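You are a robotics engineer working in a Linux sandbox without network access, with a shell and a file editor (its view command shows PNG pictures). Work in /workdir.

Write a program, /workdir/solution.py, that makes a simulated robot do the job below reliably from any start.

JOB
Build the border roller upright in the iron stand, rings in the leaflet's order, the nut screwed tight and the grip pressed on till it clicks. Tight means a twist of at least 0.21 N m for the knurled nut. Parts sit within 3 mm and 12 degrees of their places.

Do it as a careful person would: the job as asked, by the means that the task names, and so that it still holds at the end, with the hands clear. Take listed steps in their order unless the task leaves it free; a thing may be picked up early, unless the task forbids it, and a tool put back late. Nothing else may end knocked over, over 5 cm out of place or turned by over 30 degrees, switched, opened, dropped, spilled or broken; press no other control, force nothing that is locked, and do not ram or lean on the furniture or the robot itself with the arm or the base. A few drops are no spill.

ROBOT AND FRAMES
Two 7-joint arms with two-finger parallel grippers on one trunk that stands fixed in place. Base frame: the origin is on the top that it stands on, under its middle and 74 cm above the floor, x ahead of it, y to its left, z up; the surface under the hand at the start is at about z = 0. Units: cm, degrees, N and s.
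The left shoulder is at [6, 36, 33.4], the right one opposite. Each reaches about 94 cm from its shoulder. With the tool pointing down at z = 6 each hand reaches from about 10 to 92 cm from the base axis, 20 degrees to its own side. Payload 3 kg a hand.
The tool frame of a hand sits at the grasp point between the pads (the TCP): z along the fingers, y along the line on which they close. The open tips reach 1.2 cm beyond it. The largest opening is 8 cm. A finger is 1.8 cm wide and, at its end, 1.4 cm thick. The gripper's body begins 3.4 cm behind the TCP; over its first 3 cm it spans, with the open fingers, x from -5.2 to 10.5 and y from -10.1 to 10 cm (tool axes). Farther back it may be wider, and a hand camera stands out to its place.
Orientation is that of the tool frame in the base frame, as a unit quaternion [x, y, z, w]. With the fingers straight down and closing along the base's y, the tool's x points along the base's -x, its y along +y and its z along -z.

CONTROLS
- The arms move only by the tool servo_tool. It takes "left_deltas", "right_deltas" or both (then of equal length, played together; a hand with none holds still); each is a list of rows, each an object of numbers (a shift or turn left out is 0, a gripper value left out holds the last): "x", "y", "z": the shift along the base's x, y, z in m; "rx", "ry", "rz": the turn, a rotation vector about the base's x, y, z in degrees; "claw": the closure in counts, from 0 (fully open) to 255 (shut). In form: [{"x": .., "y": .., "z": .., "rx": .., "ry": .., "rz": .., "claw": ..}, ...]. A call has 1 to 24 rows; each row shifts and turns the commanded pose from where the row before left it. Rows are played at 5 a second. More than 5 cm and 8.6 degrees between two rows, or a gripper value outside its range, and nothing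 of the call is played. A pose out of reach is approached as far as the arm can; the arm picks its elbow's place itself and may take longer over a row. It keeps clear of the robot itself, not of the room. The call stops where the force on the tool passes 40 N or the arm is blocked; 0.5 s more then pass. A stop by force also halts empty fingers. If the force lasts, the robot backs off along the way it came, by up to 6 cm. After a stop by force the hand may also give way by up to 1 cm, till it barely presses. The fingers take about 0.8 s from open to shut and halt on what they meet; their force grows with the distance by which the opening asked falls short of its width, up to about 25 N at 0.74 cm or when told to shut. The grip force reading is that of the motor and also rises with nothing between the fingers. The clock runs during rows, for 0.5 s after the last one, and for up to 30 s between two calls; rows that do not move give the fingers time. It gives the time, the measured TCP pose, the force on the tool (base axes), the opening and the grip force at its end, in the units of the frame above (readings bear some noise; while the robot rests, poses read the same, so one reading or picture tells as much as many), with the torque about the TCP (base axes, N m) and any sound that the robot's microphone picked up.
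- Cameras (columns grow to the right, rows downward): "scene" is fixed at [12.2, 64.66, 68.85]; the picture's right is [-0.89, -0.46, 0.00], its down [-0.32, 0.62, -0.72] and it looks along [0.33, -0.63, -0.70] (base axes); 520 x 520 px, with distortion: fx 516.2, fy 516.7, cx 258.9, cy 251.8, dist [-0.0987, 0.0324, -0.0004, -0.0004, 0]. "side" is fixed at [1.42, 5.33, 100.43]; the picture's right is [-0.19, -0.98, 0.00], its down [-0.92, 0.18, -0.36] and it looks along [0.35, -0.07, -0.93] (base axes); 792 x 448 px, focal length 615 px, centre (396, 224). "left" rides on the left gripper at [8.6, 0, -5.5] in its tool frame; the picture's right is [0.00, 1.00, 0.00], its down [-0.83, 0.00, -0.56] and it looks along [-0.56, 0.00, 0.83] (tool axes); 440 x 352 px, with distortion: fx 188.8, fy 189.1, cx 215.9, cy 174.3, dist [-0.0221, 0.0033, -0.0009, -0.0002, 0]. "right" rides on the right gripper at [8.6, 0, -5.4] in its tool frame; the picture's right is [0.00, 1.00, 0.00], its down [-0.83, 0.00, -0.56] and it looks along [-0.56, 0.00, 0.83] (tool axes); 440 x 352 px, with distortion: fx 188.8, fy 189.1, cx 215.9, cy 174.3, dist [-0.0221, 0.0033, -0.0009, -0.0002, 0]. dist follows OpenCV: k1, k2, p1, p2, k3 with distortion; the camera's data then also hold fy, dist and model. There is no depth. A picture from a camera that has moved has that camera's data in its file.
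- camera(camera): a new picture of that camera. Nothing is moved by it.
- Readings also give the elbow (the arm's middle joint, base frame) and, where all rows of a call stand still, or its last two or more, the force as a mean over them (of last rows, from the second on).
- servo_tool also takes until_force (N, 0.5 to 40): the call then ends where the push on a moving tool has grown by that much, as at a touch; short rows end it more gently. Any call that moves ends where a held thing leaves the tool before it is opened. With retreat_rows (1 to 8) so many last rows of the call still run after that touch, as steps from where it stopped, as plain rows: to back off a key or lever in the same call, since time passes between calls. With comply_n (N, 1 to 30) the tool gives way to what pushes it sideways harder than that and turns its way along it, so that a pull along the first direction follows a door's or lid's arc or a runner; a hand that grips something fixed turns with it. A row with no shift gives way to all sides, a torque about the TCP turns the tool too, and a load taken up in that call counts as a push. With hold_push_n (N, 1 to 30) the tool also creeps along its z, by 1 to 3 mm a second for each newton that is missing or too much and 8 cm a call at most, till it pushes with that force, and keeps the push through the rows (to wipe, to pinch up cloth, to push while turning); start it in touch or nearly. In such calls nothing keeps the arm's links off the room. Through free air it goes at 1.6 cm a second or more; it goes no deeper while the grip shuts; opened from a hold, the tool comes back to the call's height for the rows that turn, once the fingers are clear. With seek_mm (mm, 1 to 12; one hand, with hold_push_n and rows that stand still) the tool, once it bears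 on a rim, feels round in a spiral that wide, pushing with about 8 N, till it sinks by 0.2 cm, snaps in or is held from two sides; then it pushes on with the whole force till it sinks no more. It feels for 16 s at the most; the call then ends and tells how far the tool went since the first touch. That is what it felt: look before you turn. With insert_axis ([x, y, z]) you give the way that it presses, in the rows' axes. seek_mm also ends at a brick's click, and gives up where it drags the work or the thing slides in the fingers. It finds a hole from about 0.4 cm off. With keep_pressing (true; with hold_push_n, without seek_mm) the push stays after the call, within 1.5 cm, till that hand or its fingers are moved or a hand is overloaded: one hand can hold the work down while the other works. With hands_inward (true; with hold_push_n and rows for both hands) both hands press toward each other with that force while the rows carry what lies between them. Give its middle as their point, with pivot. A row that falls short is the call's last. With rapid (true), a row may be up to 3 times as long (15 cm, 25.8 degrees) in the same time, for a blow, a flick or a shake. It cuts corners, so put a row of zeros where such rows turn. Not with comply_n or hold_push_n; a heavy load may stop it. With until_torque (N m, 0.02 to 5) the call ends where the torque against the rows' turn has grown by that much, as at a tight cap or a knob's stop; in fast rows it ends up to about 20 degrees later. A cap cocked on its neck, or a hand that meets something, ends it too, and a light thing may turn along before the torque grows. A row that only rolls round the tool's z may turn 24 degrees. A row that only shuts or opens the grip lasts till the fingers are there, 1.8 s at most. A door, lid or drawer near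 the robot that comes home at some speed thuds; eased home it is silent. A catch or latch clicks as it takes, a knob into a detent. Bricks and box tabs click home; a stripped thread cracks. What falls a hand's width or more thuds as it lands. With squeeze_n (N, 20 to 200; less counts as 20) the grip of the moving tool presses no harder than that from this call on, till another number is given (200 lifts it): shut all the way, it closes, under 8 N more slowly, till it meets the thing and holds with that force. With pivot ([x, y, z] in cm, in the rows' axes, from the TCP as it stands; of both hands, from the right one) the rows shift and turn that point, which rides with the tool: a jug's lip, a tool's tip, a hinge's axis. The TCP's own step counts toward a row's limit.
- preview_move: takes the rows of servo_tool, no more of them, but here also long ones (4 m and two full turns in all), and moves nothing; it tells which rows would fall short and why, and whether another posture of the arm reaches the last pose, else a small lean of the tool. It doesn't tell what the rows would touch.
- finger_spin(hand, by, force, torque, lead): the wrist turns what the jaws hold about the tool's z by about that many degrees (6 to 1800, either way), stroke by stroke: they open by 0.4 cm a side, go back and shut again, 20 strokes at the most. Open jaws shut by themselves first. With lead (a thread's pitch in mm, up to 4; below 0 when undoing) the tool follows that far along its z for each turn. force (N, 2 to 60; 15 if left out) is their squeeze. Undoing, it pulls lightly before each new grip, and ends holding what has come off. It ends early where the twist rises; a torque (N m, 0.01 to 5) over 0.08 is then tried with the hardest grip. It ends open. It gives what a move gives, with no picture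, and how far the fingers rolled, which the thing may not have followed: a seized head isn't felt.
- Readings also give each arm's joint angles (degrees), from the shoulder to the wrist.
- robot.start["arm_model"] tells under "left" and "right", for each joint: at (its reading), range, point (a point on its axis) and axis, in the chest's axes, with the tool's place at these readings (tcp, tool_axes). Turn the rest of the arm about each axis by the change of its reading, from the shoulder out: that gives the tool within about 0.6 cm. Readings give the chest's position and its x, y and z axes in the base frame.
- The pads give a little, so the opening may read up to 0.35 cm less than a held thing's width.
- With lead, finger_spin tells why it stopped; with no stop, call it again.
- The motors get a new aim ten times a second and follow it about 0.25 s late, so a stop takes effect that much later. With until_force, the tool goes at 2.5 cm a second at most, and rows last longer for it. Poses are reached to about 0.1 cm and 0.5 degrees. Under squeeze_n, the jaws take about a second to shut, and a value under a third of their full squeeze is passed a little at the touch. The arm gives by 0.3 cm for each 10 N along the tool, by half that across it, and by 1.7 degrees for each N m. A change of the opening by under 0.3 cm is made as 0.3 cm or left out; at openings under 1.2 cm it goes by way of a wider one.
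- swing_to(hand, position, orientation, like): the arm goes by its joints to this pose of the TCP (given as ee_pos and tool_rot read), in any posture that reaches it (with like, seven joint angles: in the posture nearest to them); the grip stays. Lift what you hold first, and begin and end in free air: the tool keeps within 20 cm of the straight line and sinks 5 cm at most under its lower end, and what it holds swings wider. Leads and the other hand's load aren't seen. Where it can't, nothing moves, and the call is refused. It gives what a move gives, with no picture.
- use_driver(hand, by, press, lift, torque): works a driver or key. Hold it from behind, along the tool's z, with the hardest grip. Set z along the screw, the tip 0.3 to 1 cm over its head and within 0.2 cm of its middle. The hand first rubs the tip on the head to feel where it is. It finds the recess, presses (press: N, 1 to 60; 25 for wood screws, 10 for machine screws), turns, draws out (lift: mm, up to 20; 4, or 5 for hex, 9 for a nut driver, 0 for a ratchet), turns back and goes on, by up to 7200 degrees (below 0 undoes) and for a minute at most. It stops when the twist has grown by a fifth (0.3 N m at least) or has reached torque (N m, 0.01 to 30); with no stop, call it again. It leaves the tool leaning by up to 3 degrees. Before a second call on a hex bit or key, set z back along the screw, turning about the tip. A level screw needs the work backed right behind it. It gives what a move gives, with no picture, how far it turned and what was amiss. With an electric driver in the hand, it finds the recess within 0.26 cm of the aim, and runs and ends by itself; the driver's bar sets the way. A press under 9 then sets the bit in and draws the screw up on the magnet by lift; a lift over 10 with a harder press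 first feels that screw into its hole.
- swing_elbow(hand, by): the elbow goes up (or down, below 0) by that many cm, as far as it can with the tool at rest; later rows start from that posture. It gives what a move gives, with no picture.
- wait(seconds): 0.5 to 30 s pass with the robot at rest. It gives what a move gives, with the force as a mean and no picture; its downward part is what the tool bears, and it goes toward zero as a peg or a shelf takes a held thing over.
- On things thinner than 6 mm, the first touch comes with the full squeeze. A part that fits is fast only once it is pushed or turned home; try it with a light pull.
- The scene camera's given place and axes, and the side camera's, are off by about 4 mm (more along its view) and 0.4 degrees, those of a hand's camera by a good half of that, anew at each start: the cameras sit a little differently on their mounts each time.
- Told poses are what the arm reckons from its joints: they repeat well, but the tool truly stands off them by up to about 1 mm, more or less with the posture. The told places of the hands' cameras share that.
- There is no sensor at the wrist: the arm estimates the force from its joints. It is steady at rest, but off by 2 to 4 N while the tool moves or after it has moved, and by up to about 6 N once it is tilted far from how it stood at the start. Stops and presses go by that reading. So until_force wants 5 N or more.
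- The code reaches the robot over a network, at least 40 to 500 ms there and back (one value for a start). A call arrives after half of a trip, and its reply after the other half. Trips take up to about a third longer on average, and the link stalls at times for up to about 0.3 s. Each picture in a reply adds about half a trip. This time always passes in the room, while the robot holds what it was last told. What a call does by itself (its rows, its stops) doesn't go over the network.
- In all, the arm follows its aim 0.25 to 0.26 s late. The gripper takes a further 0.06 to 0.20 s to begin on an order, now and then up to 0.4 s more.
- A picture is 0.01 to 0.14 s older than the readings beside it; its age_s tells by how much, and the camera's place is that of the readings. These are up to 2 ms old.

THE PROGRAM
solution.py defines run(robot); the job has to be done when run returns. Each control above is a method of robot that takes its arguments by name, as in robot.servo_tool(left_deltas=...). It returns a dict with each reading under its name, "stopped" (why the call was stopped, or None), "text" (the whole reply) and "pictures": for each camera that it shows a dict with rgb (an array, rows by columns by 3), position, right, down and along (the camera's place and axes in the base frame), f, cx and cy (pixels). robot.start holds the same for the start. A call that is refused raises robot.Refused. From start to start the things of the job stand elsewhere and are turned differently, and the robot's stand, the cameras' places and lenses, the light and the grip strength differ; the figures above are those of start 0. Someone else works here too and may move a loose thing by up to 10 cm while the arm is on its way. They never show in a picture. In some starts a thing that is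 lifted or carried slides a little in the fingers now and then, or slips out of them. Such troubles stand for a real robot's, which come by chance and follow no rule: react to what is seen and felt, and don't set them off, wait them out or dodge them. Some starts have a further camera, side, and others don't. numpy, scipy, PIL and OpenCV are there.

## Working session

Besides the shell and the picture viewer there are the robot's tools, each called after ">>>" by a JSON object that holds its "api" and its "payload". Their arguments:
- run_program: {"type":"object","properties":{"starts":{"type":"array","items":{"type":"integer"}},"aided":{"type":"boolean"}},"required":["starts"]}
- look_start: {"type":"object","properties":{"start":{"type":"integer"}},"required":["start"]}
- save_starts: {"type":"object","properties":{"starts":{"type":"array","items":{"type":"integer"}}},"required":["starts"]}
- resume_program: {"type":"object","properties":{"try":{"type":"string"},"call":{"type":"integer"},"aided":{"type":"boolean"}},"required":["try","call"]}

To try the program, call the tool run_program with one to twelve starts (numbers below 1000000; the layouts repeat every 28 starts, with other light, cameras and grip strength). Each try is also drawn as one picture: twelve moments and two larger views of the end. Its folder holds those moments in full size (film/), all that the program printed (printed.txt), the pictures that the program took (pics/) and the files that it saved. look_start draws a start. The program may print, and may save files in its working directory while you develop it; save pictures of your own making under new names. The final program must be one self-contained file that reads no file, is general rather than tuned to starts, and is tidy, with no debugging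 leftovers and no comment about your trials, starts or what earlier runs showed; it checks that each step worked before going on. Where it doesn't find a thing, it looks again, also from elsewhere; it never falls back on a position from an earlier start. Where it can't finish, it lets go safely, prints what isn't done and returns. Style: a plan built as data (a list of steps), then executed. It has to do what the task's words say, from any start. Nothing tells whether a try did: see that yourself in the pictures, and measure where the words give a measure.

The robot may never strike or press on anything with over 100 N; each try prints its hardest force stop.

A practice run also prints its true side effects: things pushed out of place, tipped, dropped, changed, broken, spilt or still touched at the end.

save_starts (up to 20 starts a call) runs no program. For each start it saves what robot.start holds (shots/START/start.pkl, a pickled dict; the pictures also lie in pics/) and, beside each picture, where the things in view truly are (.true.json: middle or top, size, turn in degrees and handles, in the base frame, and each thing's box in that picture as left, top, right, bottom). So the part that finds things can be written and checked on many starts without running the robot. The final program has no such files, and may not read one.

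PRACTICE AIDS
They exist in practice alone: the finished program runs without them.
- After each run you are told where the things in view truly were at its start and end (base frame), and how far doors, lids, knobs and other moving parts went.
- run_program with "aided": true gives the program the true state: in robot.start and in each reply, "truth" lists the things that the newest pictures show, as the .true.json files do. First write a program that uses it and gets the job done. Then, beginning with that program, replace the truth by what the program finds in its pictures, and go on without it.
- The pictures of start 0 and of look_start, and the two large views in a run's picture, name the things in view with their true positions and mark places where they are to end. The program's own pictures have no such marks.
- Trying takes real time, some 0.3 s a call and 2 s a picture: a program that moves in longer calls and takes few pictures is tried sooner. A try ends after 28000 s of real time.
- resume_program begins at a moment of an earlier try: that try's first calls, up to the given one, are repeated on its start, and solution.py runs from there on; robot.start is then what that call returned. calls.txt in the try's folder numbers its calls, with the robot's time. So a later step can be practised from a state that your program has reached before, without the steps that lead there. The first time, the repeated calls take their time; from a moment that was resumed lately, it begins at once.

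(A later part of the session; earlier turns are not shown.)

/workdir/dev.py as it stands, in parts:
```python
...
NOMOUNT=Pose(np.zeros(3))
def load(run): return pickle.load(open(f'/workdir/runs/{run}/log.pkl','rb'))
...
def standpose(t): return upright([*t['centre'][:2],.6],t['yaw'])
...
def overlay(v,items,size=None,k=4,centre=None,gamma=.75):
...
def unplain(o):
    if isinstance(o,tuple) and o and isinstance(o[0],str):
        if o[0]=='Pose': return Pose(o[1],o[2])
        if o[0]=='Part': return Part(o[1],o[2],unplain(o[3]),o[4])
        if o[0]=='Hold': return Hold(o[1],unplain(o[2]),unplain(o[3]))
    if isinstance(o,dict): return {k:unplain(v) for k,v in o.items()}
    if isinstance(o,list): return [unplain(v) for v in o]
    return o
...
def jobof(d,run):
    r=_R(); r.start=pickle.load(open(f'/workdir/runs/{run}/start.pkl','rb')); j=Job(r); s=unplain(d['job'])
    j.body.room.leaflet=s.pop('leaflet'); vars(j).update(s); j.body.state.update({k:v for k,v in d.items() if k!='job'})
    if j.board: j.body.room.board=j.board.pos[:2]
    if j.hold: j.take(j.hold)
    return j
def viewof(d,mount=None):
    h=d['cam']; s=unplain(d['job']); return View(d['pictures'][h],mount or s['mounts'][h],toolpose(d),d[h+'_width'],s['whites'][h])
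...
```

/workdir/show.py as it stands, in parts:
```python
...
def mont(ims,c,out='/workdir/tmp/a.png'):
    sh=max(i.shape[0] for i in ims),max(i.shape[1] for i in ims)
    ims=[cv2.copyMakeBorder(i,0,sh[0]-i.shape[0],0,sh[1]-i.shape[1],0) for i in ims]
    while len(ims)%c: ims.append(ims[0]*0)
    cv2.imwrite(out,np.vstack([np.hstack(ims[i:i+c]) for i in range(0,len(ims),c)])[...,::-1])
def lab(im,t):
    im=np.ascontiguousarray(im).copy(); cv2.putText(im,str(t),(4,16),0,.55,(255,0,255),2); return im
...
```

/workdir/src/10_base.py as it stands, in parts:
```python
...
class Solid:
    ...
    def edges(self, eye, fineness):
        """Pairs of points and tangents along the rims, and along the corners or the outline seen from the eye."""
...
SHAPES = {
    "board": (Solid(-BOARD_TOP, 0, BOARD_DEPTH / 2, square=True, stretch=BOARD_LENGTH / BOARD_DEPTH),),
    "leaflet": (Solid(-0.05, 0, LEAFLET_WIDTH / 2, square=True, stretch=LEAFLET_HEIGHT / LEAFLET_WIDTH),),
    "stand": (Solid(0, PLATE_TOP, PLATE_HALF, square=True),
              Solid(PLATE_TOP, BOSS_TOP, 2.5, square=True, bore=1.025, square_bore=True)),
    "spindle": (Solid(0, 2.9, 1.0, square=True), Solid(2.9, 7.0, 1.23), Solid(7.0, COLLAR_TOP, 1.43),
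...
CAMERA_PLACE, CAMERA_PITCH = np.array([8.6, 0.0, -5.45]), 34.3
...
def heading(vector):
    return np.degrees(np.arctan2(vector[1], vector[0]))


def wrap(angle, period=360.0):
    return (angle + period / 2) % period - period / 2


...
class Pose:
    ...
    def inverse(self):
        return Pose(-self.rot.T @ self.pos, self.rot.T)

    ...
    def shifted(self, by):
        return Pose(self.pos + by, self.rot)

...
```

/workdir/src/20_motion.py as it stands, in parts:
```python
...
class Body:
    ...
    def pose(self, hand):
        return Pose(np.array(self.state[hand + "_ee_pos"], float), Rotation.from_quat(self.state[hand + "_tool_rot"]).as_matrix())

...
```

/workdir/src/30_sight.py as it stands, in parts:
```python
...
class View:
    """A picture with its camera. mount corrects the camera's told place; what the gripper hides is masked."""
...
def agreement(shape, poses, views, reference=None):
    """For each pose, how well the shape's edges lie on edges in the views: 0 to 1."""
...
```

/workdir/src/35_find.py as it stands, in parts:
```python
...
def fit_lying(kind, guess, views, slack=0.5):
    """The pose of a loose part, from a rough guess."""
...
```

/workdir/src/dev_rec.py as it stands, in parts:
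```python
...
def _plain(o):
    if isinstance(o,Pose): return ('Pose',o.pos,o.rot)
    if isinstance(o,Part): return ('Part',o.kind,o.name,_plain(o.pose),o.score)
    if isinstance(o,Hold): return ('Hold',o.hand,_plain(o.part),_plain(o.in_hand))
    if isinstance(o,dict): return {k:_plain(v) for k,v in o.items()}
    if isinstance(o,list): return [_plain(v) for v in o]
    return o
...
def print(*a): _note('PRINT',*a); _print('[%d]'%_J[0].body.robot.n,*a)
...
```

```bash
cd /workdir && cat src/dev_rec.py dev.py build.sh t_calls.py show.py
```

```text
import pickle as _pickle, time as _time, sys as _sys, traceback as _tb
np.set_printoptions(precision=2,suppress=True,linewidth=200)
_J=[None]; PROBE=False
_NAME={'blue':'bar ring','red':'dot ring','green':'leaf ring','yellow':'diamond ring','purple':'cross ring','flange':'metal flange','spacer':'wooden spacer','nut':'knurled nut','grip':'wooden grip','spindle':'roller spindle','stand':'iron stand'}
def _plain(o):
    if isinstance(o,Pose): return ('Pose',o.pos,o.rot)
    if isinstance(o,Part): return ('Part',o.kind,o.name,_plain(o.pose),o.score)
    if isinstance(o,Hold): return ('Hold',o.hand,_plain(o.part),_plain(o.in_hand))
    if isinstance(o,dict): return {k:_plain(v) for k,v in o.items()}
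    if isinstance(o,list): return [_plain(v) for v in o]
    return o
def _snap():
    j=_J[0]
    return _plain({**{k:v for k,v in vars(j).items() if k not in('body','overview')},'leaflet':j.body.room.leaflet}) if j else None
def _where():
    f=_sys._getframe(2); out=[]
    while f and f.f_code.co_name not in('carry_out','_run'):
        if not f.f_code.co_name.startswith(('_','<')) and f.f_code.co_name not in('call','look','looks','g','w'): out.append(f.f_code.co_name)
        f=f.f_back
    return '/'.join(out[::-1])
class _Rec:
    def __init__(s,robot):
        s._r=robot; s.start=robot.start; s.Refused=robot.Refused; s.log=[]; s.state=dict(robot.start); s.n=0; s.calls=[]
    def __getattr__(s,name):
        f=getattr(s._r,name)
        def g(**k):
            r=f(**k); s.n+=1; s.state.update(r); tag=_where()
            s.calls.append((s.n,name,k,{a:b for a,b in r.items() if a not in('pictures',)},tag))
            if name=='camera': s.log.append({**s.state,'cam':k['camera'],'tag':tag,'call':s.n,'job':_snap()})
            heard=[l[:110] for l in r['text'].split('\n') if l.startswith('heard') or 'out of reach' in l]
            if heard or r.get('stopped'): _note('   [%d]'%s.n,tag,heard,r.get('fingers rolled',''),r.get('strokes',''),[(t['yaw']) for t in r.get('truth') or [] if name=='finger_spin' and t['name'] in('knurled nut','roller spindle','iron stand')],(r.get('stopped') or '')[:130].replace('the force on the tool changed by as much as was asked; the commanded pose now lies on the row','touch')[:110],r.get(_J[0].hand+'_force'))
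            return r
        return g
_notes=[]
def _note(*a): _notes.append(' '.join(str(x) for x in a))
def _true(job,name,near):
    c=[t for t in job.body.state.get('truth') or [] if t['name']==_NAME[name]]
    return min(c,key=lambda t:np.linalg.norm(np.array(t['centre'])-near)) if c else None
def _wrap(owner,name,after):
    f=owner[name] if isinstance(owner,dict) else getattr(owner,name)
    def w(*a,**k):
        r=f(*a,**k)
        try: after(r,*a)
        except Exception as e: _note('hook',name,repr(e))
        return r
    if isinstance(owner,dict): owner[name]=w
    else: setattr(owner,name,w)
def _err(job,name,p):
    t=_true(job,name,p); return '' if t is None else 'err %s yaw %s tilt %s'%(p-t['centre'],t['yaw'],t['tilt'])
_wrap(Job,'__init__',lambda r,j,*a:_J.__setitem__(0,j))
_wrap(Job,'refit_loose',lambda r,j,p,v:_note('  loose',p.name,p.middle,'tilt %.0f'%p.pose.tilt,_err(j,p.name,p.middle)))
_wrap(Job,'refit_held',lambda r,j,*a:_note('  held',j.hold.in_hand.pos,j.hold.in_hand.axis,'tilt %.1f yaw %.0f'%(j.held_pose().tilt,j.held_pose().yaw),_err(j,j.hold.part.name,j.held_pose().apply(Z*j.hold.part.shape[-1].high/2))))
_wrap(Job,'refit_tower',lambda r,j,*a:_note('  tower',j.tower.pos,_err(j,'spindle',j.tower.apply(10.5*Z))))
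_wrap(Job,'find_parts',lambda r,j,*a:_note('  parts',len(j.loose),'of',len(j.unbuilt),[(p.name,round(float(p.score),2)) for p in j.loose],'stand',j.stand.pose.pos))
_wrap(globals(),'fit_held',lambda r,*a:_note('  fit_held score %.2f'%r[1]))
_wrap(globals(),'fit_tower',lambda r,*a:_note('  fit_tower score %.2f tilt %.1f'%(r[1],r[0].tilt)))
_wrap(globals(),'judge',lambda r,*a:_note('  judge %s %.2f'%(r.name,r.score)) if _sys._getframe(2).f_code.co_name in('refit_loose','refit_stand','erect_spindle') else None)
_wrap(globals(),'best_grasp',lambda r,j,p,*a:_note('  grasp',p.name,p.middle,'merit %.1f room %.1f'%r[:2],*r[2:]))
_wrap(globals(),'height_on_spindle',lambda r,n,s,low,v:_note('  seat',n,'%.2f score %.2f'%(r[0]-low,r[1]),_err(_J[0],n,s.apply(Z*(r[0]+SHAPES[kind_of(n)][-1].high/2)))))
_wrap(globals(),'put_on_stud',lambda r,j,d:_note('  lowered to %.2f of %.2f'%(j.held_pose().pos[2]-j.tower.pos[2],d),j.body.state[j.hand+'_force']))
_wrap(globals(),'read_order',lambda r,*a:_note('  order',r))
def _probe(job):
    b=job.body; h=job.hand
    def rel():
        n=_true(job,'nut',Z); s=_true(job,'spindle',Z); st=_true(job,'stand',Z); return (round(wrap(n['yaw']-s['yaw'])),st and st['yaw']) if n and s else None
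    def sweep_(tag,d,n):
        out=[]
        for i in range(n):
            r=b.call('servo_tool',**{h+'_deltas':[{'rz':-float(d)},{'x':0.}]}); out.append((r[h+'_moment'][2],rel()))
        _note('  probe',tag,r[h+'_finger_force'],' '.join('%.2f%s'%(m,'/%d'%q[0] if q else '') for m,q in out),rel())
    reach_down_axis(job,NUT_SEAT+1.45,4.6); sweep_('free',5,3)
    b.set_opening(h,0); sweep_('tight',4,7); sweep_('undo',-8,10); sweep_('redo',5,20)
    b.set_opening(h,4.6); b.line(h,b.pose(h).shifted(5*Z))
_carry=carry_out
def carry_out(job,step):
    _note('STEP',step.aim,'call',job.body.robot.n,'clock %.0f cpu %.0f real %.0f'%(job.body.state['clock'],_time.process_time()-_T[0],_time.time()-_T[1])); ok=_carry(job,step)
    if ok and PROBE and step.action is tighten_nut: _probe(job)
    return ok
_print=print
def print(*a): _note('PRINT',*a); _print('[%d]'%_J[0].body.robot.n,*a)
_run=run; _T=[0,0]
def run(robot):
    rec=_Rec(robot); _T[:]=_time.process_time(),_time.time()
    try: _run(rec)
    except Exception: _note(_tb.format_exc()); raise
    finally:
        _pickle.dump(rec.log,open('log.pkl','wb')); _pickle.dump(rec.calls,open('calls.pkl','wb')); _pickle.dump(robot.start,open('start.pkl','wb'))
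        open('notes.txt','w').write('\n'.join(_notes)+'\n')
        _print('calls %d pictures %d clock %.0f cpu %.0f real %.0f'%(rec.n,len(rec.log),rec.state['clock'],_time.process_time()-_T[0],_time.time()-_T[1]))
import pickle,glob,time,sys,cv2,numpy as np
from show import mont,lab
for _f in sorted(glob.glob('/workdir/src/[0-9]*.py')): exec(compile(open(_f).read(),_f,'exec'))
np.set_printoptions(precision=2,suppress=True,linewidth=200)
NOMOUNT=Pose(np.zeros(3))
def load(run): return pickle.load(open(f'/workdir/runs/{run}/log.pkl','rb'))
def toolpose(d,h=None):
    h=h or d['cam']; return Pose(np.array(d[h+'_ee_pos'],float),Rotation.from_quat(d[h+'_tool_rot']).as_matrix())
def mkview(d,mounts=None):
    h=d['cam']; return View(d['pictures'][h],(mounts or {}).get(h,NOMOUNT),toolpose(d),d[h+'_width'])
def truth(d,name): return [t for t in d['truth'] if t['name']==name]
def standpose(t): return upright([*t['centre'][:2],.6],t['yaw'])
def calib(L,hand):
    ds=[d for d in L if d['cam']==hand and d['tag']=='stand']; V=[mkview(d) for d in ds]; g=standpose(truth(ds[0],'iron stand')[0])
    p=fit(SHAPES['stand'],g,V,(.5,.5,.05),(.05,.05,3),reach=7,mount_slack=(.25,.3))
    return V[0].told.inverse()@V[0].camera,p,V
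def overlay(v,items,size=None,k=4,centre=None,gamma=.75):
    im=cv2.resize(v.rgb,None,fx=k,fy=k,interpolation=cv2.INTER_CUBIC); im=(255*(im/255.)**gamma).astype(np.uint8); allp=[]
    for (shape,pose),col in zip(items,[(0,255,255),(255,0,255),(0,255,0)]*9):
        p,_=v.edges(shape,pose)
        if not len(p): continue
        px=(v.project(pose.apply(p))+.5)*k-.5; allp.append(px)
        for q in px.round().astype(int): cv2.circle(im,tuple(map(int,q)),1,col,-1)
    if size:
        c=((v.project(centre)+.5)*k if centre is not None else (allp[0].min(0)+allp[0].max(0))/2 if allp else np.array([220.,176])*k)
        im=cv2.getRectSubPix(im,size,tuple(map(float,c.round())))
    return im
def mounts(run):
    M=pickle.load(open('/workdir/tmp/mounts.pkl','rb')); return {h:Pose(*m) for h,m in M[run if run in M else '009_start0'].items()}
KIND={'metal flange':'flange','wooden spacer':'spacer','knurled nut':'nut','wooden grip':'grip','roller spindle':'spindle','iron stand':'stand'}
def kind(name): return KIND.get(name,'ring' if name.endswith(' ring') else None)
def truepose(t):
    k=kind(t['name']); c=np.array(t['centre'],float)
    if k=='grip' and t['tilt']>45:
        d=turn(Z*t['yaw'])@X; return Pose(c+2.8*d,align(Z,-d))
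    if k=='grip': return upright(c-2.8*Z)
    if k=='spindle': return Pose(c+10.5*Y,turn(X*90)) if t['tilt']>45 else upright(c-10.5*Z,t['yaw'])
    if k=='stand': return standpose(t)
    r=turn(-Y*(t['tilt'] if c[2]<3 else 0))@turn(Z*t['yaw']); return Pose(c-r[:,2]*SHAPES[k][0].high/2,r)
def nearest(d,name,p): return min(truth(d,name),key=lambda t:np.linalg.norm(np.array(t['centre'])-p))
def tune(name,cases,params,rounds=2):
    """cases: (guess,views,shift,twist); params: list of (list of (solid index, field), step)"""
    def ev(shape): return np.mean([agreement(shape,[fit(shape,g,V,a,b,reach=3)],V)[0] for g,V,a,b in cases])
    shape=SHAPES[name]; best=ev(shape)
    for r in range(rounds):
        for fields,step in params:
            for sg in (1,-1):
                while True:
                    s=list(shape)
                    for i,f in fields: s[i]=replace(s[i],**{f:round(getattr(s[i],f)+sg*step/(1+r),3)})
                    v=ev(tuple(s))
                    if v<=best: break
                    best,shape=v,tuple(s)
    print(name,'%.3f'%best,[(s.low,s.high,s.size,s.top_size,s.bore) for s in shape]); return shape
def unplain(o):
    if isinstance(o,tuple) and o and isinstance(o[0],str):
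        if o[0]=='Pose': return Pose(o[1],o[2])
        if o[0]=='Part': return Part(o[1],o[2],unplain(o[3]),o[4])
        if o[0]=='Hold': return Hold(o[1],unplain(o[2]),unplain(o[3]))
    if isinstance(o,dict): return {k:unplain(v) for k,v in o.items()}
    if isinstance(o,list): return [unplain(v) for v in o]
    return o
class _R: pass
def jobof(d,run):
    r=_R(); r.start=pickle.load(open(f'/workdir/runs/{run}/start.pkl','rb')); j=Job(r); s=unplain(d['job'])
    j.body.room.leaflet=s.pop('leaflet'); vars(j).update(s); j.body.state.update({k:v for k,v in d.items() if k!='job'})
    if j.board: j.body.room.board=j.board.pos[:2]
    if j.hold: j.take(j.hold)
    return j
def viewof(d,mount=None):
    h=d['cam']; s=unplain(d['job']); return View(d['pictures'][h],mount or s['mounts'][h],toolpose(d),d[h+'_width'],s['whites'][h])
def listing(L): print('\n'.join('%d [%d] %s %s %s'%(i,d['call'],d['cam'],d['tag'],d['job']['hold'][2][2] if d['job']['hold'] else '') for i,d in enumerate(L)))
#!/bin/bash
cd /workdir
if [ "$1" = final ]; then cat src/[0-9]*.py > solution.py; else cat src/[0-9]*.py src/dev_rec.py > solution.py; fi
python3 -c "import ast;ast.parse(open('solution.py').read())" && wc -l solution.py
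import pickle,sys,numpy as np
C=pickle.load(open(f'/workdir/runs/{sys.argv[1]}/calls.pkl','rb'))
a,b=int(sys.argv[2]),int(sys.argv[3])
for n,name,k,r,tag in C:
    if a<=n<=b:
        h='left' if 'left_deltas' in k or k.get('hand')=='left' or k.get('camera')=='left' else 'right'
        rows=k.get(h+'_deltas',[]); s=np.sum([[w.get(c,0)*100 for c in 'xyz'] for w in rows],axis=0) if rows else ''
        print(n,name,h,tag[-40:],len(rows),np.round(s,1) if rows else '',r.get(h+'_ee_pos'),r.get(h+'_joint angles'),r.get(h+'_force'),r.get('stopped'))
        if len(sys.argv)>4: print('    ',[l for l in r['text'].split('\n') if not l.startswith(('left_','right_','chest','clock','truth'))][:6])
import pickle,sys,cv2,numpy as np
def mont(ims,c,out='/workdir/tmp/a.png'):
    sh=max(i.shape[0] for i in ims),max(i.shape[1] for i in ims)
    ims=[cv2.copyMakeBorder(i,0,sh[0]-i.shape[0],0,sh[1]-i.shape[1],0) for i in ims]
    while len(ims)%c: ims.append(ims[0]*0)
    cv2.imwrite(out,np.vstack([np.hstack(ims[i:i+c]) for i in range(0,len(ims),c)])[...,::-1])
def lab(im,t):
    im=np.ascontiguousarray(im).copy(); cv2.putText(im,str(t),(4,16),0,.55,(255,0,255),2); return im
if __name__=='__main__':
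    L=pickle.load(open(sys.argv[1]+'/log.pkl','rb'))
    if len(sys.argv)<3: print([(i,d['cam'],d['tag']) for i,d in enumerate(L)]); sys.exit()
    k=float(sys.argv[3]); c=int(sys.argv[4])
    mont([lab(cv2.resize(L[i]['pictures'][L[i]['cam']]['rgb'],None,fx=k,fy=k,interpolation=cv2.INTER_CUBIC),f"{i} {L[i]['tag']}") for i in eval(sys.argv[2])],c)
```

```bash
cd /workdir && python3 - <<'E'
s=open('src/dev_rec.py').read()
s=s.replace("    if isinstance(o,list): return [_plain(v) for v in o]\n","    if isinstance(o,list): return [_plain(v) for v in o]\n    if isinstance(o,tuple): return tuple(_plain(v) for v in o)\n")
open('src/dev_rec.py','w').write(s)
s=open('dev.py').read()
s=s.replace("    if isinstance(o,list): return [unplain(v) for v in o]\n","    if isinstance(o,list): return [unplain(v) for v in o]\n    if isinstance(o,tuple): return tuple(unplain(v) for v in o)\n")
s=s.replace("    if j.board: j.body.room.board=j.board.pos[:2]\n","    if j.board: j.body.room.board=j.board.pos[:2]; j.body.room.ground=j.ground\n")
open('dev.py','w').write(s)
E
ls runs | grep 025; ls runs/025_start87 runs/025_start87/pics | head -100; cat runs/025_start87/printed.txt; cat runs/025_start90/notes.txt | head -30
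```

```text
025_start106
025_start108
025_start109
025_start111
025_start69
025_start73
025_start86
025_start87
025_start89
025_start90
025_start96
025_start98
runs/025_start87:
calls.txt
film
film.png
log.pkl
pics
printed.txt
solution.py

runs/025_start87/pics:
000_left.json
000_left.png
000_right.json
000_right.png
000_scene.json
000_scene.png
000_side.json
000_side.png
010_left.json
010_left.png
012_left.json
012_left.png
015_left.json
015_left.png
020_right.json
020_right.png
022_right.json
022_right.png
025_right.json
025_right.png
028_right.json
028_right.png
030_right.json
030_right.png
033_right.json
033_right.png
035_right.json
035_right.png
038_right.json
038_right.png
042_left.json
042_left.png
044_left.json
044_left.png
047_left.json
047_left.png
049_left.json
049_left.png
052_left.json
052_left.png
054_left.json
054_left.png
061_right.json
061_right.png
064_right.json
064_right.png
074_right.json
074_right.png
076_right.json
076_right.png
078_right.json
078_right.png
083_left.json
083_left.png
086_left.json
086_left.png
088_left.json
088_left.png
094_right.json
094_right.png
096_right.json
096_right.png
[43] The leaflet's order of rings: blue, red, green, yellow, purple
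[54] Trying to make room round the stand: the right hand fell short on its way (stopped in row 8 (right hand): the held thing left the tool; the commanded pose is now the measured one).
[80] Trying to make room round the stand: the right hand finds no room to work.
[80] Trying to make room round the stand: the right hand finds no room to work.
[80] Trying to make room round the stand: the right hand finds no room to work.
[80] Trying to make room round the stand: the right hand finds no room to work.
[81] Not done: make room round the stand; set the spindle in the stand; see that the spindle stands; thread the lower flange; thread ring 1; thread spacer 1; thread ring 2; thread spacer 2; thread ring 3; thread spacer 3; thread ring 4; thread spacer 4; thread ring 5; thread the upper flange; set the nut on the stud; screw the nut tight; set the grip on the stud; press the grip on till it clicks; take the hands clear
Traceback (most recent call last):
  File "solution.py", line 1775, in run
    _pickle.dump(rec.log,open('log.pkl','wb')); _pickle.dump(rec.calls,open('calls.pkl','wb')); _pickle.dump(robot.start,open('start.pkl','wb'))
    ~~~~~~~~~~~~^^^^^^^^^^^^^^^^^^^^^^^^^^^^^^
_pickle.PicklingError: Can't pickle <class '<run_path>.Pose'>: import of module '<run_path>' failed
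STEP clear the view call 0 clock 0 cpu 0 real 0
STEP find the stand, the board and the leaflet call 5 clock 10 cpu 0 real 6
STEP calibrate the hands' cameras call 20 clock 29 cpu 7 real 44
STEP read the leaflet call 41 clock 70 cpu 9 real 75
  order (['blue', 'purple', 'yellow', 'red', 'green'], np.float64(-0.5886095470218343))
  order (['purple', 'yellow', 'blue', 'green', 'red'], np.float64(-2.514196642258438))
  order (['blue', 'purple', 'yellow', 'red', 'green'], np.float64(-2.573333400539941))
  order (['purple', 'green', 'red', 'yellow', 'blue'], np.float64(-1.3990740261894048))
PRINT Trying to read the leaflet: the rings' order can't be read.
  judge stand 0.81
  parts 14 of 14 [('flange', 0.84), ('flange', 0.84), ('nut', 0.79), ('red', 0.87), ('purple', 0.87), ('spacer', 0.8), ('blue', 0.86), ('spacer', 0.79), ('spacer', 0.79), ('spacer', 0.78), ('yellow', 0.83), ('green', 0.83), ('grip', 0.58), ('spindle', 0.6)] stand [37.   -2.01  0.6 ]
  order (['purple', 'green', 'blue', 'yellow', 'red'], np.float64(-1.7560024146573934))
  order (['yellow', 'purple', 'red', 'green', 'blue'], np.float64(-1.0017185748832262))
  order (['green', 'purple', 'red', 'yellow', 'blue'], np.float64(-0.47441660066766755))
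  order (['purple', 'blue', 'green', 'yellow', 'red'], np.float64(0.04621601033956213))
PRINT Trying to read the leaflet: the rings' order can't be read.
PRINT Not done: read the leaflet; find the parts; make room round the stand; set the spindle in the stand; see that the spindle stands; thread the lower flange; thread ring 1; thread spacer 1; thread ring 2; thread spacer 2; thread ring 3; thread spacer 3; thread ring 4; thread spacer 4; thread ring 5; thread the upper flange; set the nut on the stud; screw the nut tight; set the grip on the stud; press the grip on till it clicks; take the hands clear
```

```bash
cd /workdir && cat > t1.py <<'E'
from dev import *
ims=[]
for run in ('025_start90','025_start96'):
    L=load(run)
    ds=[d for d in L if 'read_leaflet' in d['tag']]
    j=jobof(ds[0],run); sh=j.body.room.leaflet
    print(run,sh.pos,heading(sh.rot[:,0]),j.board.pos,j.board.yaw,[t for t in L[0]['truth'] if 'leaf' in t['name'] and 'ring' not in t['name']])
    for d in ds[:2]:
        ims.append(overlay(viewof(d),[(SHAPES['leaflet'],sh)],k=1))
    ims.append(overlay(viewof(L[1]),[(SHAPES['leaflet'],sh)],k=1))
mont(ims,3)
E
python3 t1.py
```

```text
025_start90 [59.52 -8.42 13.72] -89.41557596828977 [37.01 -1.95  0.6 ] 0.36102188582742706 []
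025_start96 [59.45  0.74 13.48] -90.11515510180038 [37.13  3.02  0.6 ] -0.005426922791566353 []
```

View /workdir/tmp/a.png

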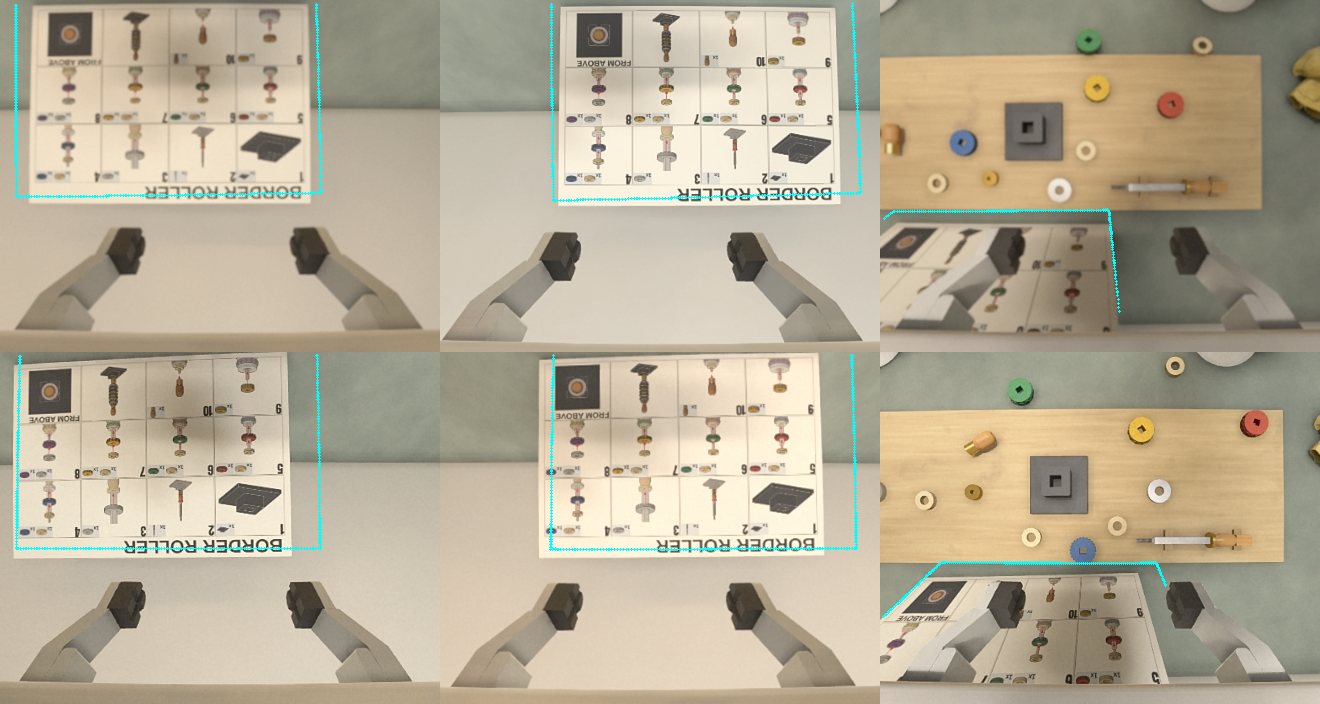

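```bash
cd /workdir && python3 - <<'E'
import json,glob,numpy as np
for s in range(28):
    T={}
    for f in glob.glob(f'shots/{s}/pics/*.true.json'):
        d=json.load(open(f)); d=d if isinstance(d,list) else d.get('things',d)
        for t in d: T[t['name']]=t
    if s==0: print(T.keys())
    k=[n for n in T if 'ring' not in n and n not in('metal flange','wooden spacer','knurled nut','wooden grip','roller spindle')]
    print(s,[(n[:12],T[n].get('centre') or T[n].get('top'),T[n].get('yaw')) for n in k])
E
```

```text
dict_keys(['iron stand', 'roller spindle', 'metal flange', 'bar ring', 'wooden spacer', 'dot ring', 'leaf ring', 'diamond ring', 'cross ring', 'knurled nut', 'wooden grip', 'border roller leaflet'])
0 [('iron stand', [37.0, -2.0, 2.5], -90.0), ('border rolle', [64.2, -2.0, 13.3], -90.0)]
1 [('iron stand', [37.0, -12.0, 2.5], -90.0), ('border rolle', [65.2, -9.3, 13.3], -90.0)]
2 [('iron stand', [31.6, -10.0, 2.5], -115.0), ('border rolle', [59.2, -7.0, 13.3], -90.0)]
3 [('iron stand', [37.4, -6.2, 2.5], -90.0), ('border rolle', [64.6, -4.9, 13.3], -91.0)]
4 [('iron stand', [37.0, -2.0, 2.5], -90.0), ('border rolle', [64.8, 8.5, 13.3], -89.0)]
5 [('iron stand', [37.0, -2.0, 2.5], -90.0), ('border rolle', [64.4, 0.7, 13.3], -91.0)]
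6 [('iron stand', [37.0, -2.0, 2.5], -90.0), ('border rolle', [64.4, -8.6, 13.3], -90.0)]
7 [('iron stand', [37.0, -2.0, 2.5], -90.0), ('border rolle', [64.1, -2.8, 13.3], -88.0)]
8 [('iron stand', [40.3, -14.1, 2.5], 8.0), ('border rolle', [64.3, -12.6, 13.3], -91.0)]
9 [('iron stand', [40.4, -9.9, 2.5], 97.0), ('border rolle', [64.1, -15.4, 13.3], -91.0)]
10 [('iron stand', [45.1, -10.9, 2.5], -8.0), ('border rolle', [64.3, -15.6, 13.3], -90.0)]
11 [('iron stand', [46.6, 4.2, 2.5], -6.0), ('border rolle', [64.2, -3.3, 13.3], -90.0)]
12 [('iron stand', [37.0, 3.0, 2.5], -90.0), ('border rolle', [64.0, -2.7, 13.3], -89.0)]
13 [('iron stand', [37.0, -2.0, 2.5], -90.0), ('border rolle', [63.9, -1.7, 13.3], -89.0)]
14 [('iron stand', [32.0, 3.0, 2.5], -90.0), ('border rolle', [59.3, 5.3, 13.3], -89.0)]
15 [('iron stand', [37.0, -2.0, 2.5], -90.0), ('border rolle', [64.1, -4.6, 13.3], -91.0)]
16 [('iron stand', [36.8, 4.7, 2.5], -89.0), ('border rolle', [64.2, 2.5, 13.3], -90.0)]
17 [('iron stand', [31.7, -3.6, 2.5], -70.0), ('border rolle', [59.8, -2.2, 13.3], -89.0)]
18 [('iron stand', [37.2, -2.6, 2.5], -90.0), ('border rolle', [64.8, -2.1, 13.3], -89.0)]
19 [('iron stand', [37.0, -2.0, 2.5], -90.0), ('border rolle', [64.2, -2.0, 13.3], -90.0)]
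20 [('iron stand', [37.7, -2.9, 2.5], -90.0), ('border rolle', [64.7, -5.3, 13.3], -91.0)]
21 [('iron stand', [42.7, -14.9, 2.5], -2.0), ('border rolle', [64.2, -12.0, 13.3], -90.0)]
22 [('iron stand', [36.9, -11.3, 2.5], -91.0), ('border rolle', [64.5, -8.6, 13.3], -89.0)]
23 [('iron stand', [42.4, 6.7, 2.5], -2.0), ('border rolle', [59.2, 3.0, 13.3], -90.0)]
24 [('iron stand', [39.0, -6.2, 2.5], -165.0), ('border rolle', [59.2, -5.5, 13.3], -90.0)]
25 [('iron stand', [37.0, -12.0, 2.5], -90.0), ('border rolle', [64.5, -11.1, 13.3], -90.0)]
26 [('iron stand', [36.9, 0.1, 2.5], -28.0), ('border rolle', [64.2, -2.0, 13.3], -90.0)]
27 [('iron stand', [45.3, 4.4, 2.5], 76.0), ('border rolle', [64.2, 3.0, 13.3], -90.0)]
```

```bash
cd /workdir && cat > t1.py <<'E'
from dev import *
import os
for run in sorted(os.listdir('runs')):
    if not os.path.exists(f'runs/{run}/start.pkl') or run<'018': continue
    try: L=load(run)
    except Exception as e: continue
    ds=[d for d in L if 'read_leaflet' in d.get('tag','')]
    if not ds or not ds[0].get('job'): continue
    s=unplain(ds[0]['job']); sh=s['leaflet']; b=s['board']
    t=[t for d in L[:12] for t in d.get('truth') or [] if 'leaflet' in t['name']]
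    print(run,int(run.split('start')[1])%28,sh.pos,'%.1f'%heading(sh.rot[:,0]),'board',b.pos,'%.1f'%b.yaw,'dx %.1f'%(sh.pos[0]-b.pos[0]),t[0]['centre'] if t else None,len(ds))
E
python3 t1.py
```

```text
021_start0 0 [62.1  -2.14 13.72] -90.2 board [37.3  -1.98  0.6 ] -0.0 dx 24.8 [64.2, -2.0, 13.3] 1
022_start58 2 [57.05 -6.84 13.55] -89.8 board [32.03 -6.83  0.6 ] -0.0 dx 25.0 [59.2, -7.0, 13.3] 1
022_start59 3 [62.75 -5.   13.29] -90.9 board [37.74 -6.05  0.6 ] -0.3 dx 25.0 [64.6, -4.9, 13.3] 1
022_start61 5 [62.28  0.87 13.61] -91.1 board [37.17 -1.97  0.6 ] 0.0 dx 25.1 [64.4, 0.7, 13.3] 1
022_start65 9 [ 61.79 -15.33  13.8 ] -92.2 board [ 36.93 -11.82   0.6 ] -0.4 dx 24.9 [64.1, -15.4, 13.3] 1
022_start69 13 [61.97 -1.53 13.82] -88.6 board [37.22 -1.94  0.6 ] 0.5 dx 24.8 [63.9, -1.7, 13.3] 1
022_start73 17 [57.57 -2.09 13.39] -88.6 board [32.02 -2.19  0.6 ] -0.0 dx 25.5 [59.8, -2.2, 13.3] 1
022_start76 20 [62.49 -5.35 13.19] -91.2 board [37.65 -2.63  0.6 ] 0.1 dx 24.8 [64.7, -5.3, 13.3] 2
022_start77 21 [ 62.1  -12.02  13.77] -90.3 board [ 37.08 -12.05   0.6 ] -0.2 dx 25.0 [64.2, -12.0, 13.3] 1
022_start78 22 [62.32 -8.67 13.17] -89.4 board [ 36.9 -11.3   0.6] -1.4 dx 25.4 [64.5, -8.6, 13.3] 1
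022_start80 24 [57.03 -5.43 13.01] -90.7 board [31.99 -6.87  0.6 ] -0.1 dx 25.0 [59.2, -5.6, 13.3] 1
022_start81 25 [ 62.21 -10.82  13.47] -90.2 board [ 36.93 -11.66   0.6 ] 0.0 dx 25.3 [64.5, -11.1, 13.3] 1
022_start83 27 [61.83  2.95 14.03] -89.9 board [37.05  2.8   0.6 ] 0.0 dx 24.8 [64.2, 3.0, 13.3] 1
025_start90 6 [59.52 -8.42 13.72] -89.4 board [37.01 -1.95  0.6 ] 0.4 dx 22.5 [64.4, -8.6, 13.3] 8
025_start96 12 [59.45  0.74 13.48] -90.1 board [37.13  3.02  0.6 ] -0.0 dx 22.3 [64.0, -2.6, 13.3] 8
```

```bash
cd /workdir && cat runs/025_start98/printed.txt | cut -c1-200 | head; grep -n -i "camera" runs/025_start98/calls.txt | sed -n 18,30p; ls runs/025_start98/pics | grep png | sed -n 20,40p | tr '\n' ' '; cat runs/025_start98/pics/$(ls runs/025_start98/pics | grep json | tail -1) | head -c 900
```

```text
[44] The leaflet's order of rings: blue, red, green, yellow, purple
[58] Trying to set the spindle in the stand: the stand is not where it was seen.
[88] Trying to set the spindle in the stand: the stand is not where it was seen.
[121] Trying to set the spindle in the stand: the stand is not where it was seen.
[153] Trying to set the spindle in the stand: the stand is not where it was seen.
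[183] Trying to set the spindle in the stand: the stand is not where it was seen.
[191] Not done: set the spindle in the stand; see that the spindle stands; thread the lower flange; thread ring 1; thread spacer 1; thread ring 2; thread spacer 2; thread ring 3; thread spacer 3; thre
Traceback (most recent call last):
50:50 102.7 s camera
52:52 104.3 s camera
58:58 119.8 s camera
61:61 129.4 s camera
67:67 142.5 s camera
69:69 146.6 s camera
71:71 149.1 s camera
75:75 156.1 s camera
79:79 171.0 s camera
81:81 172.6 s camera
88:88 191.3 s camera
92:92 204.6 s camera
98:98 218.5 s camera
053_left.png 055_left.png 063_right.png 065_right.png 073_right.png 077_right.png 085_right.png 087_right.png 089_right.png 094_left.png 099_right.png 101_right.png 110_right.png 115_right.png 122_right.png 124_right.png 126_right.png 131_left.png 136_right.png 138_right.png 148_right.png {"position": [43.51, -24.89, 11.79], "right": [-0.6818, -0.7316, 0.0021], "down": [-0.5816, 0.5436, 0.6053], "along": [-0.444, 0.4114, -0.7961], "f": 188.8, "cx": 215.9, "cy": 174.3, "fy": 189.1, "dist": [-0.0221, 0.0033, -0.0009, -0.0002, 0], "model": "radial", "age_s": 0.044}
```

```bash
cd /workdir && python3 - <<'E'
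import cv2
from show import *
ims=[lab(cv2.resize(cv2.imread(f'runs/025_start98/pics/{n}.png')[...,::-1],None,fx=1.2,fy=1.2),n) for n in ('063_right','065_right','073_right','077_right','110_right','115_right')]
mont(ims,3)
E
```

```text
(no output)
```

View /workdir/tmp/a.png

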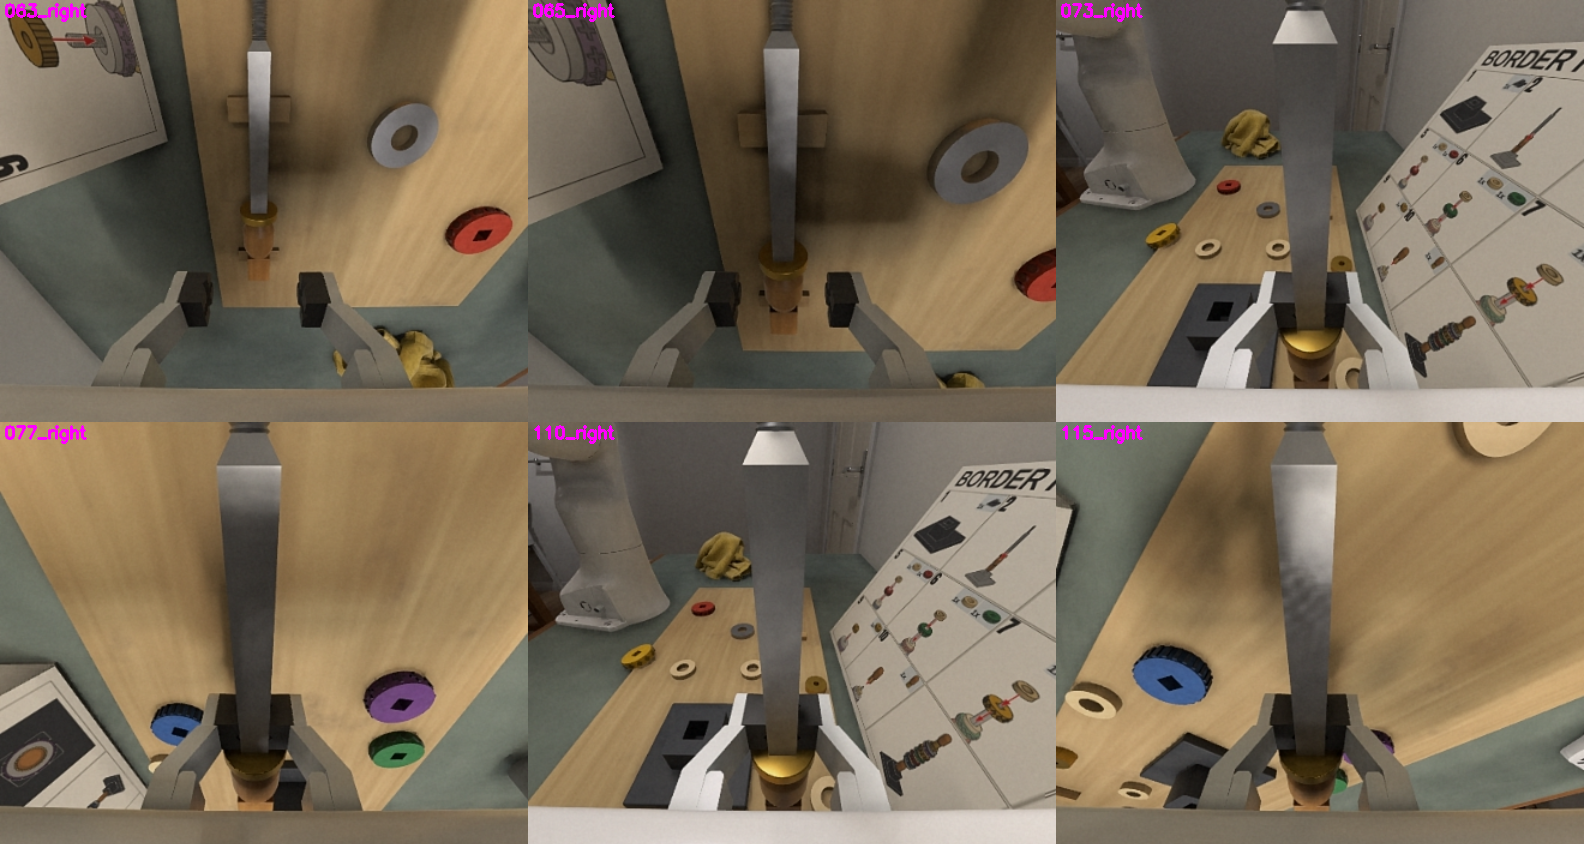

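```bash
cd /workdir && cat >> dev.py <<'E'
import json
def picview(run,name,opening=1.2,mount=NOMOUNT):
    p=json.load(open(f'/workdir/runs/{run}/pics/{name}.json')); p['rgb']=cv2.imread(f'/workdir/runs/{run}/pics/{name}.png')[...,::-1]
    R=np.array([p[a] for a in('right','down','along')],float).T; c,s=np.cos(np.radians(CAMERA_PITCH)),np.sin(np.radians(CAMERA_PITCH))
    M=Pose(CAMERA_PLACE,np.array([[0,1,0],[-c,0,-s],[-s,0,c]],float).T); u,_,w=np.linalg.svd(R)
    return View(p,mount,Pose(np.array(p['position'],float),u@w)@M.inverse(),opening)
def shot_truth(s):
    T={}
    for f in glob.glob(f'/workdir/shots/{s%28}/pics/*.true.json'):
        d=json.load(open(f)); d=d if isinstance(d,list) else d.get('things',d)
        for t in d: T[t['name'],tuple(t['centre'])]=t
    return list(T.values())
E
cat > t1.py <<'E'
from dev import *
import os
ims=[]
for s in (69,73,86,89,98,106,108,109,111):
    run=f'025_start{s}'; st=standpose([t for t in shot_truth(s) if t['name']=='iron stand'][0])
    for f in sorted(os.listdir(f'runs/{run}/pics')):
        if f.endswith('.json') and ('left' in f or 'right' in f):
            p=json.load(open(f'runs/{run}/pics/{f}'))
            if abs(p['along'][2]+.56)<.05 and p['position'][2]>20 and p['position'][2]<30:
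                v=picview(run,f[:-5]); pose=fit_lying('stand',st,[v]); n=len(v.edges(SHAPES['stand'],pose)[0])
                off=[agreement(SHAPES['stand'],[fit_lying('stand',st.shifted(d),[v])],[v])[0] for d in (2*X,-2*X,2*Y,-2*Y,4*X,4*Y,-5*Y,-5*X)]
                print(s,f,n,'%.2f'%agreement(SHAPES['stand'],[pose],[v])[0],pose.pos-st.pos,'%.1f'%wrap(pose.yaw-st.yaw,90),np.array(off))
                ims.append(overlay(v,[(SHAPES['stand'],pose)],k=1)); break
mont(ims,3)
E
python3 t1.py
```

```text
69 072_right.json 95 0.66 [-0.19  0.5  -0.03] 0.1 [0.23 0.35 0.38 0.3  0.2  0.4  0.26 0.18]
73 073_right.json 101 0.64 [-0.25 -0.21 -0.03] -0.2 [0.23 0.37 0.16 0.4  0.1  0.11 0.44 0.12]
86 069_right.json 108 0.62 [-0.    0.07 -0.02] -0.2 [0.39 0.26 0.37 0.25 0.13 0.24 0.16 0.15]
89 074_right.json 108 0.63 [-0.16 -0.35 -0.02] 0.0 [0.23 0.34 0.35 0.26 0.24 0.54 0.26 0.38]
98 073_right.json 107 0.68 [-0.01  0.14 -0.03] -0.1 [0.34 0.25 0.28 0.36 0.16 0.27 0.56 0.2 ]
106 087_right.json 102 0.73 [-0.23 -0.11 -0.02] -0.2 [0.29 0.39 0.37 0.31 0.2  0.42 0.24 0.39]
108 069_right.json 103 0.69 [-0.11  0.15 -0.03] 0.4 [0.24 0.35 0.38 0.31 0.21 0.32 0.21 0.23]
109 073_right.json 92 0.66 [-0.27  0.36 -0.03] 0.1 [0.22 0.33 0.38 0.29 0.19 0.38 0.26 0.18]
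111 072_right.json 110 0.68 [ 0.25 -0.04 -0.02] -0.1 [0.35 0.36 0.35 0.34 0.25 0.19 0.16 0.34]
```

View /workdir/tmp/a.png

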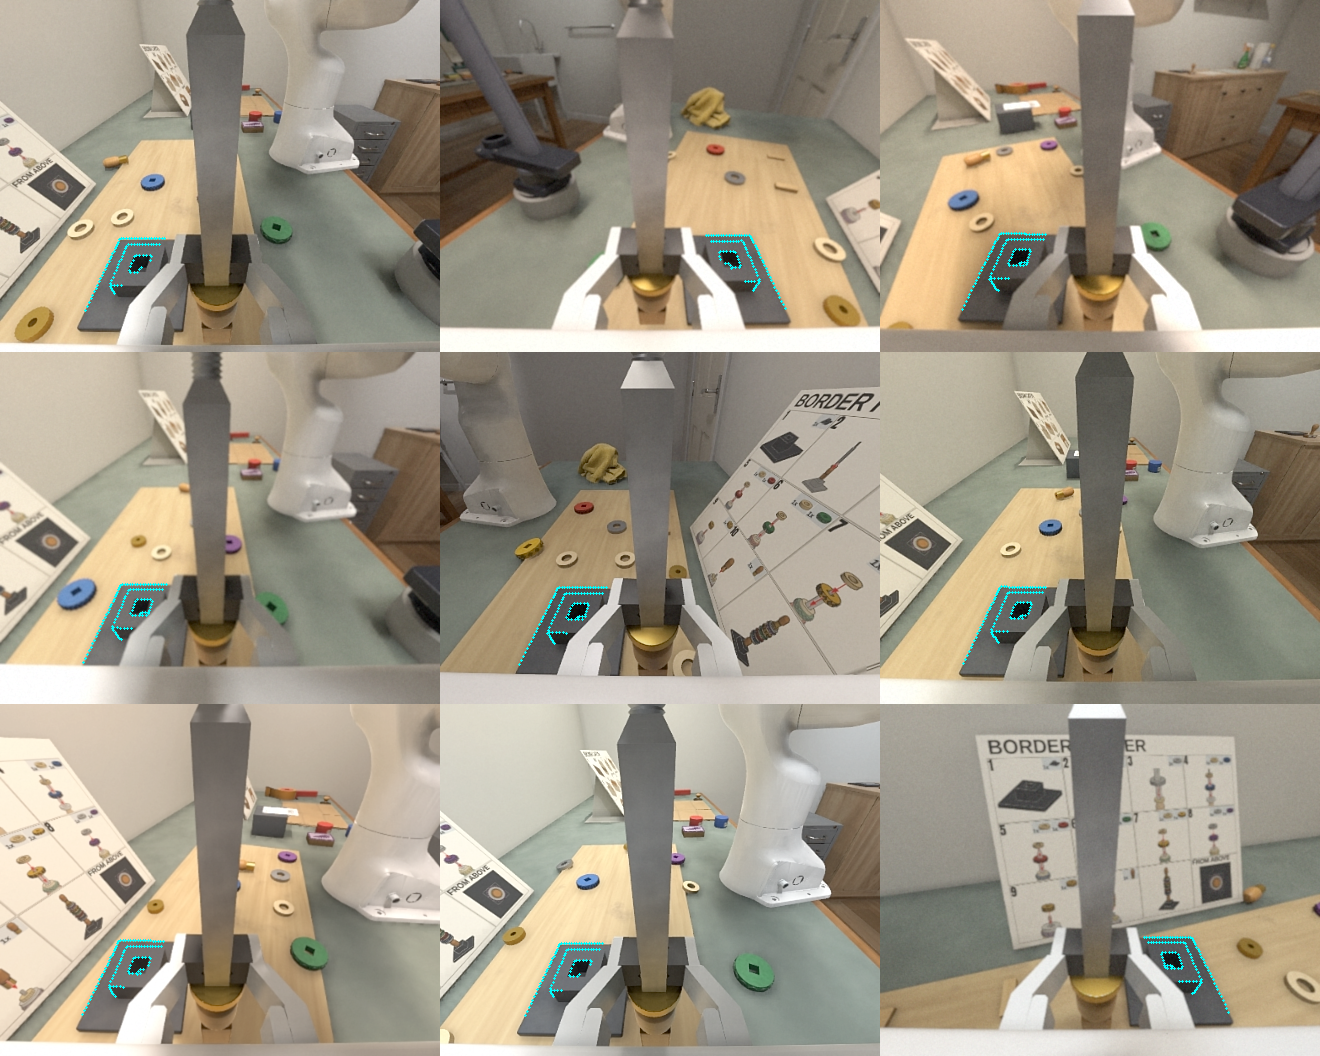

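```bash
cd /workdir && sed -n 44,64p runs/025_start87/calls.txt; python3 - <<'E'
import cv2
from show import *
ims=[lab(cv2.imread(f'runs/025_start87/pics/{n}.png')[...,::-1],n) for n in ('061_right','064_right','074_right','076_right','094_right','096_right')]
mont(ims,3)
E
```

```text
44 87.1 s servo_tool
45 91.1 s servo_tool
46 92.7 s swing_to
47 96.6 s servo_tool
48 96.7 s camera
49 98.1 s servo_tool
50 98.2 s camera
51 99.1 s servo_tool
52 101.9 s servo_tool
53 103.1 s servo_tool
54 105.0 s servo_tool
55 106.6 s servo_tool
56 108.0 s servo_tool
57 110.9 s servo_tool
58 111.0 s camera
59 113.6 s servo_tool
60 113.7 s camera
61 116.1 s servo_tool
62 116.1 s camera
63 117.2 s servo_tool
64 120.1 s servo_tool
```

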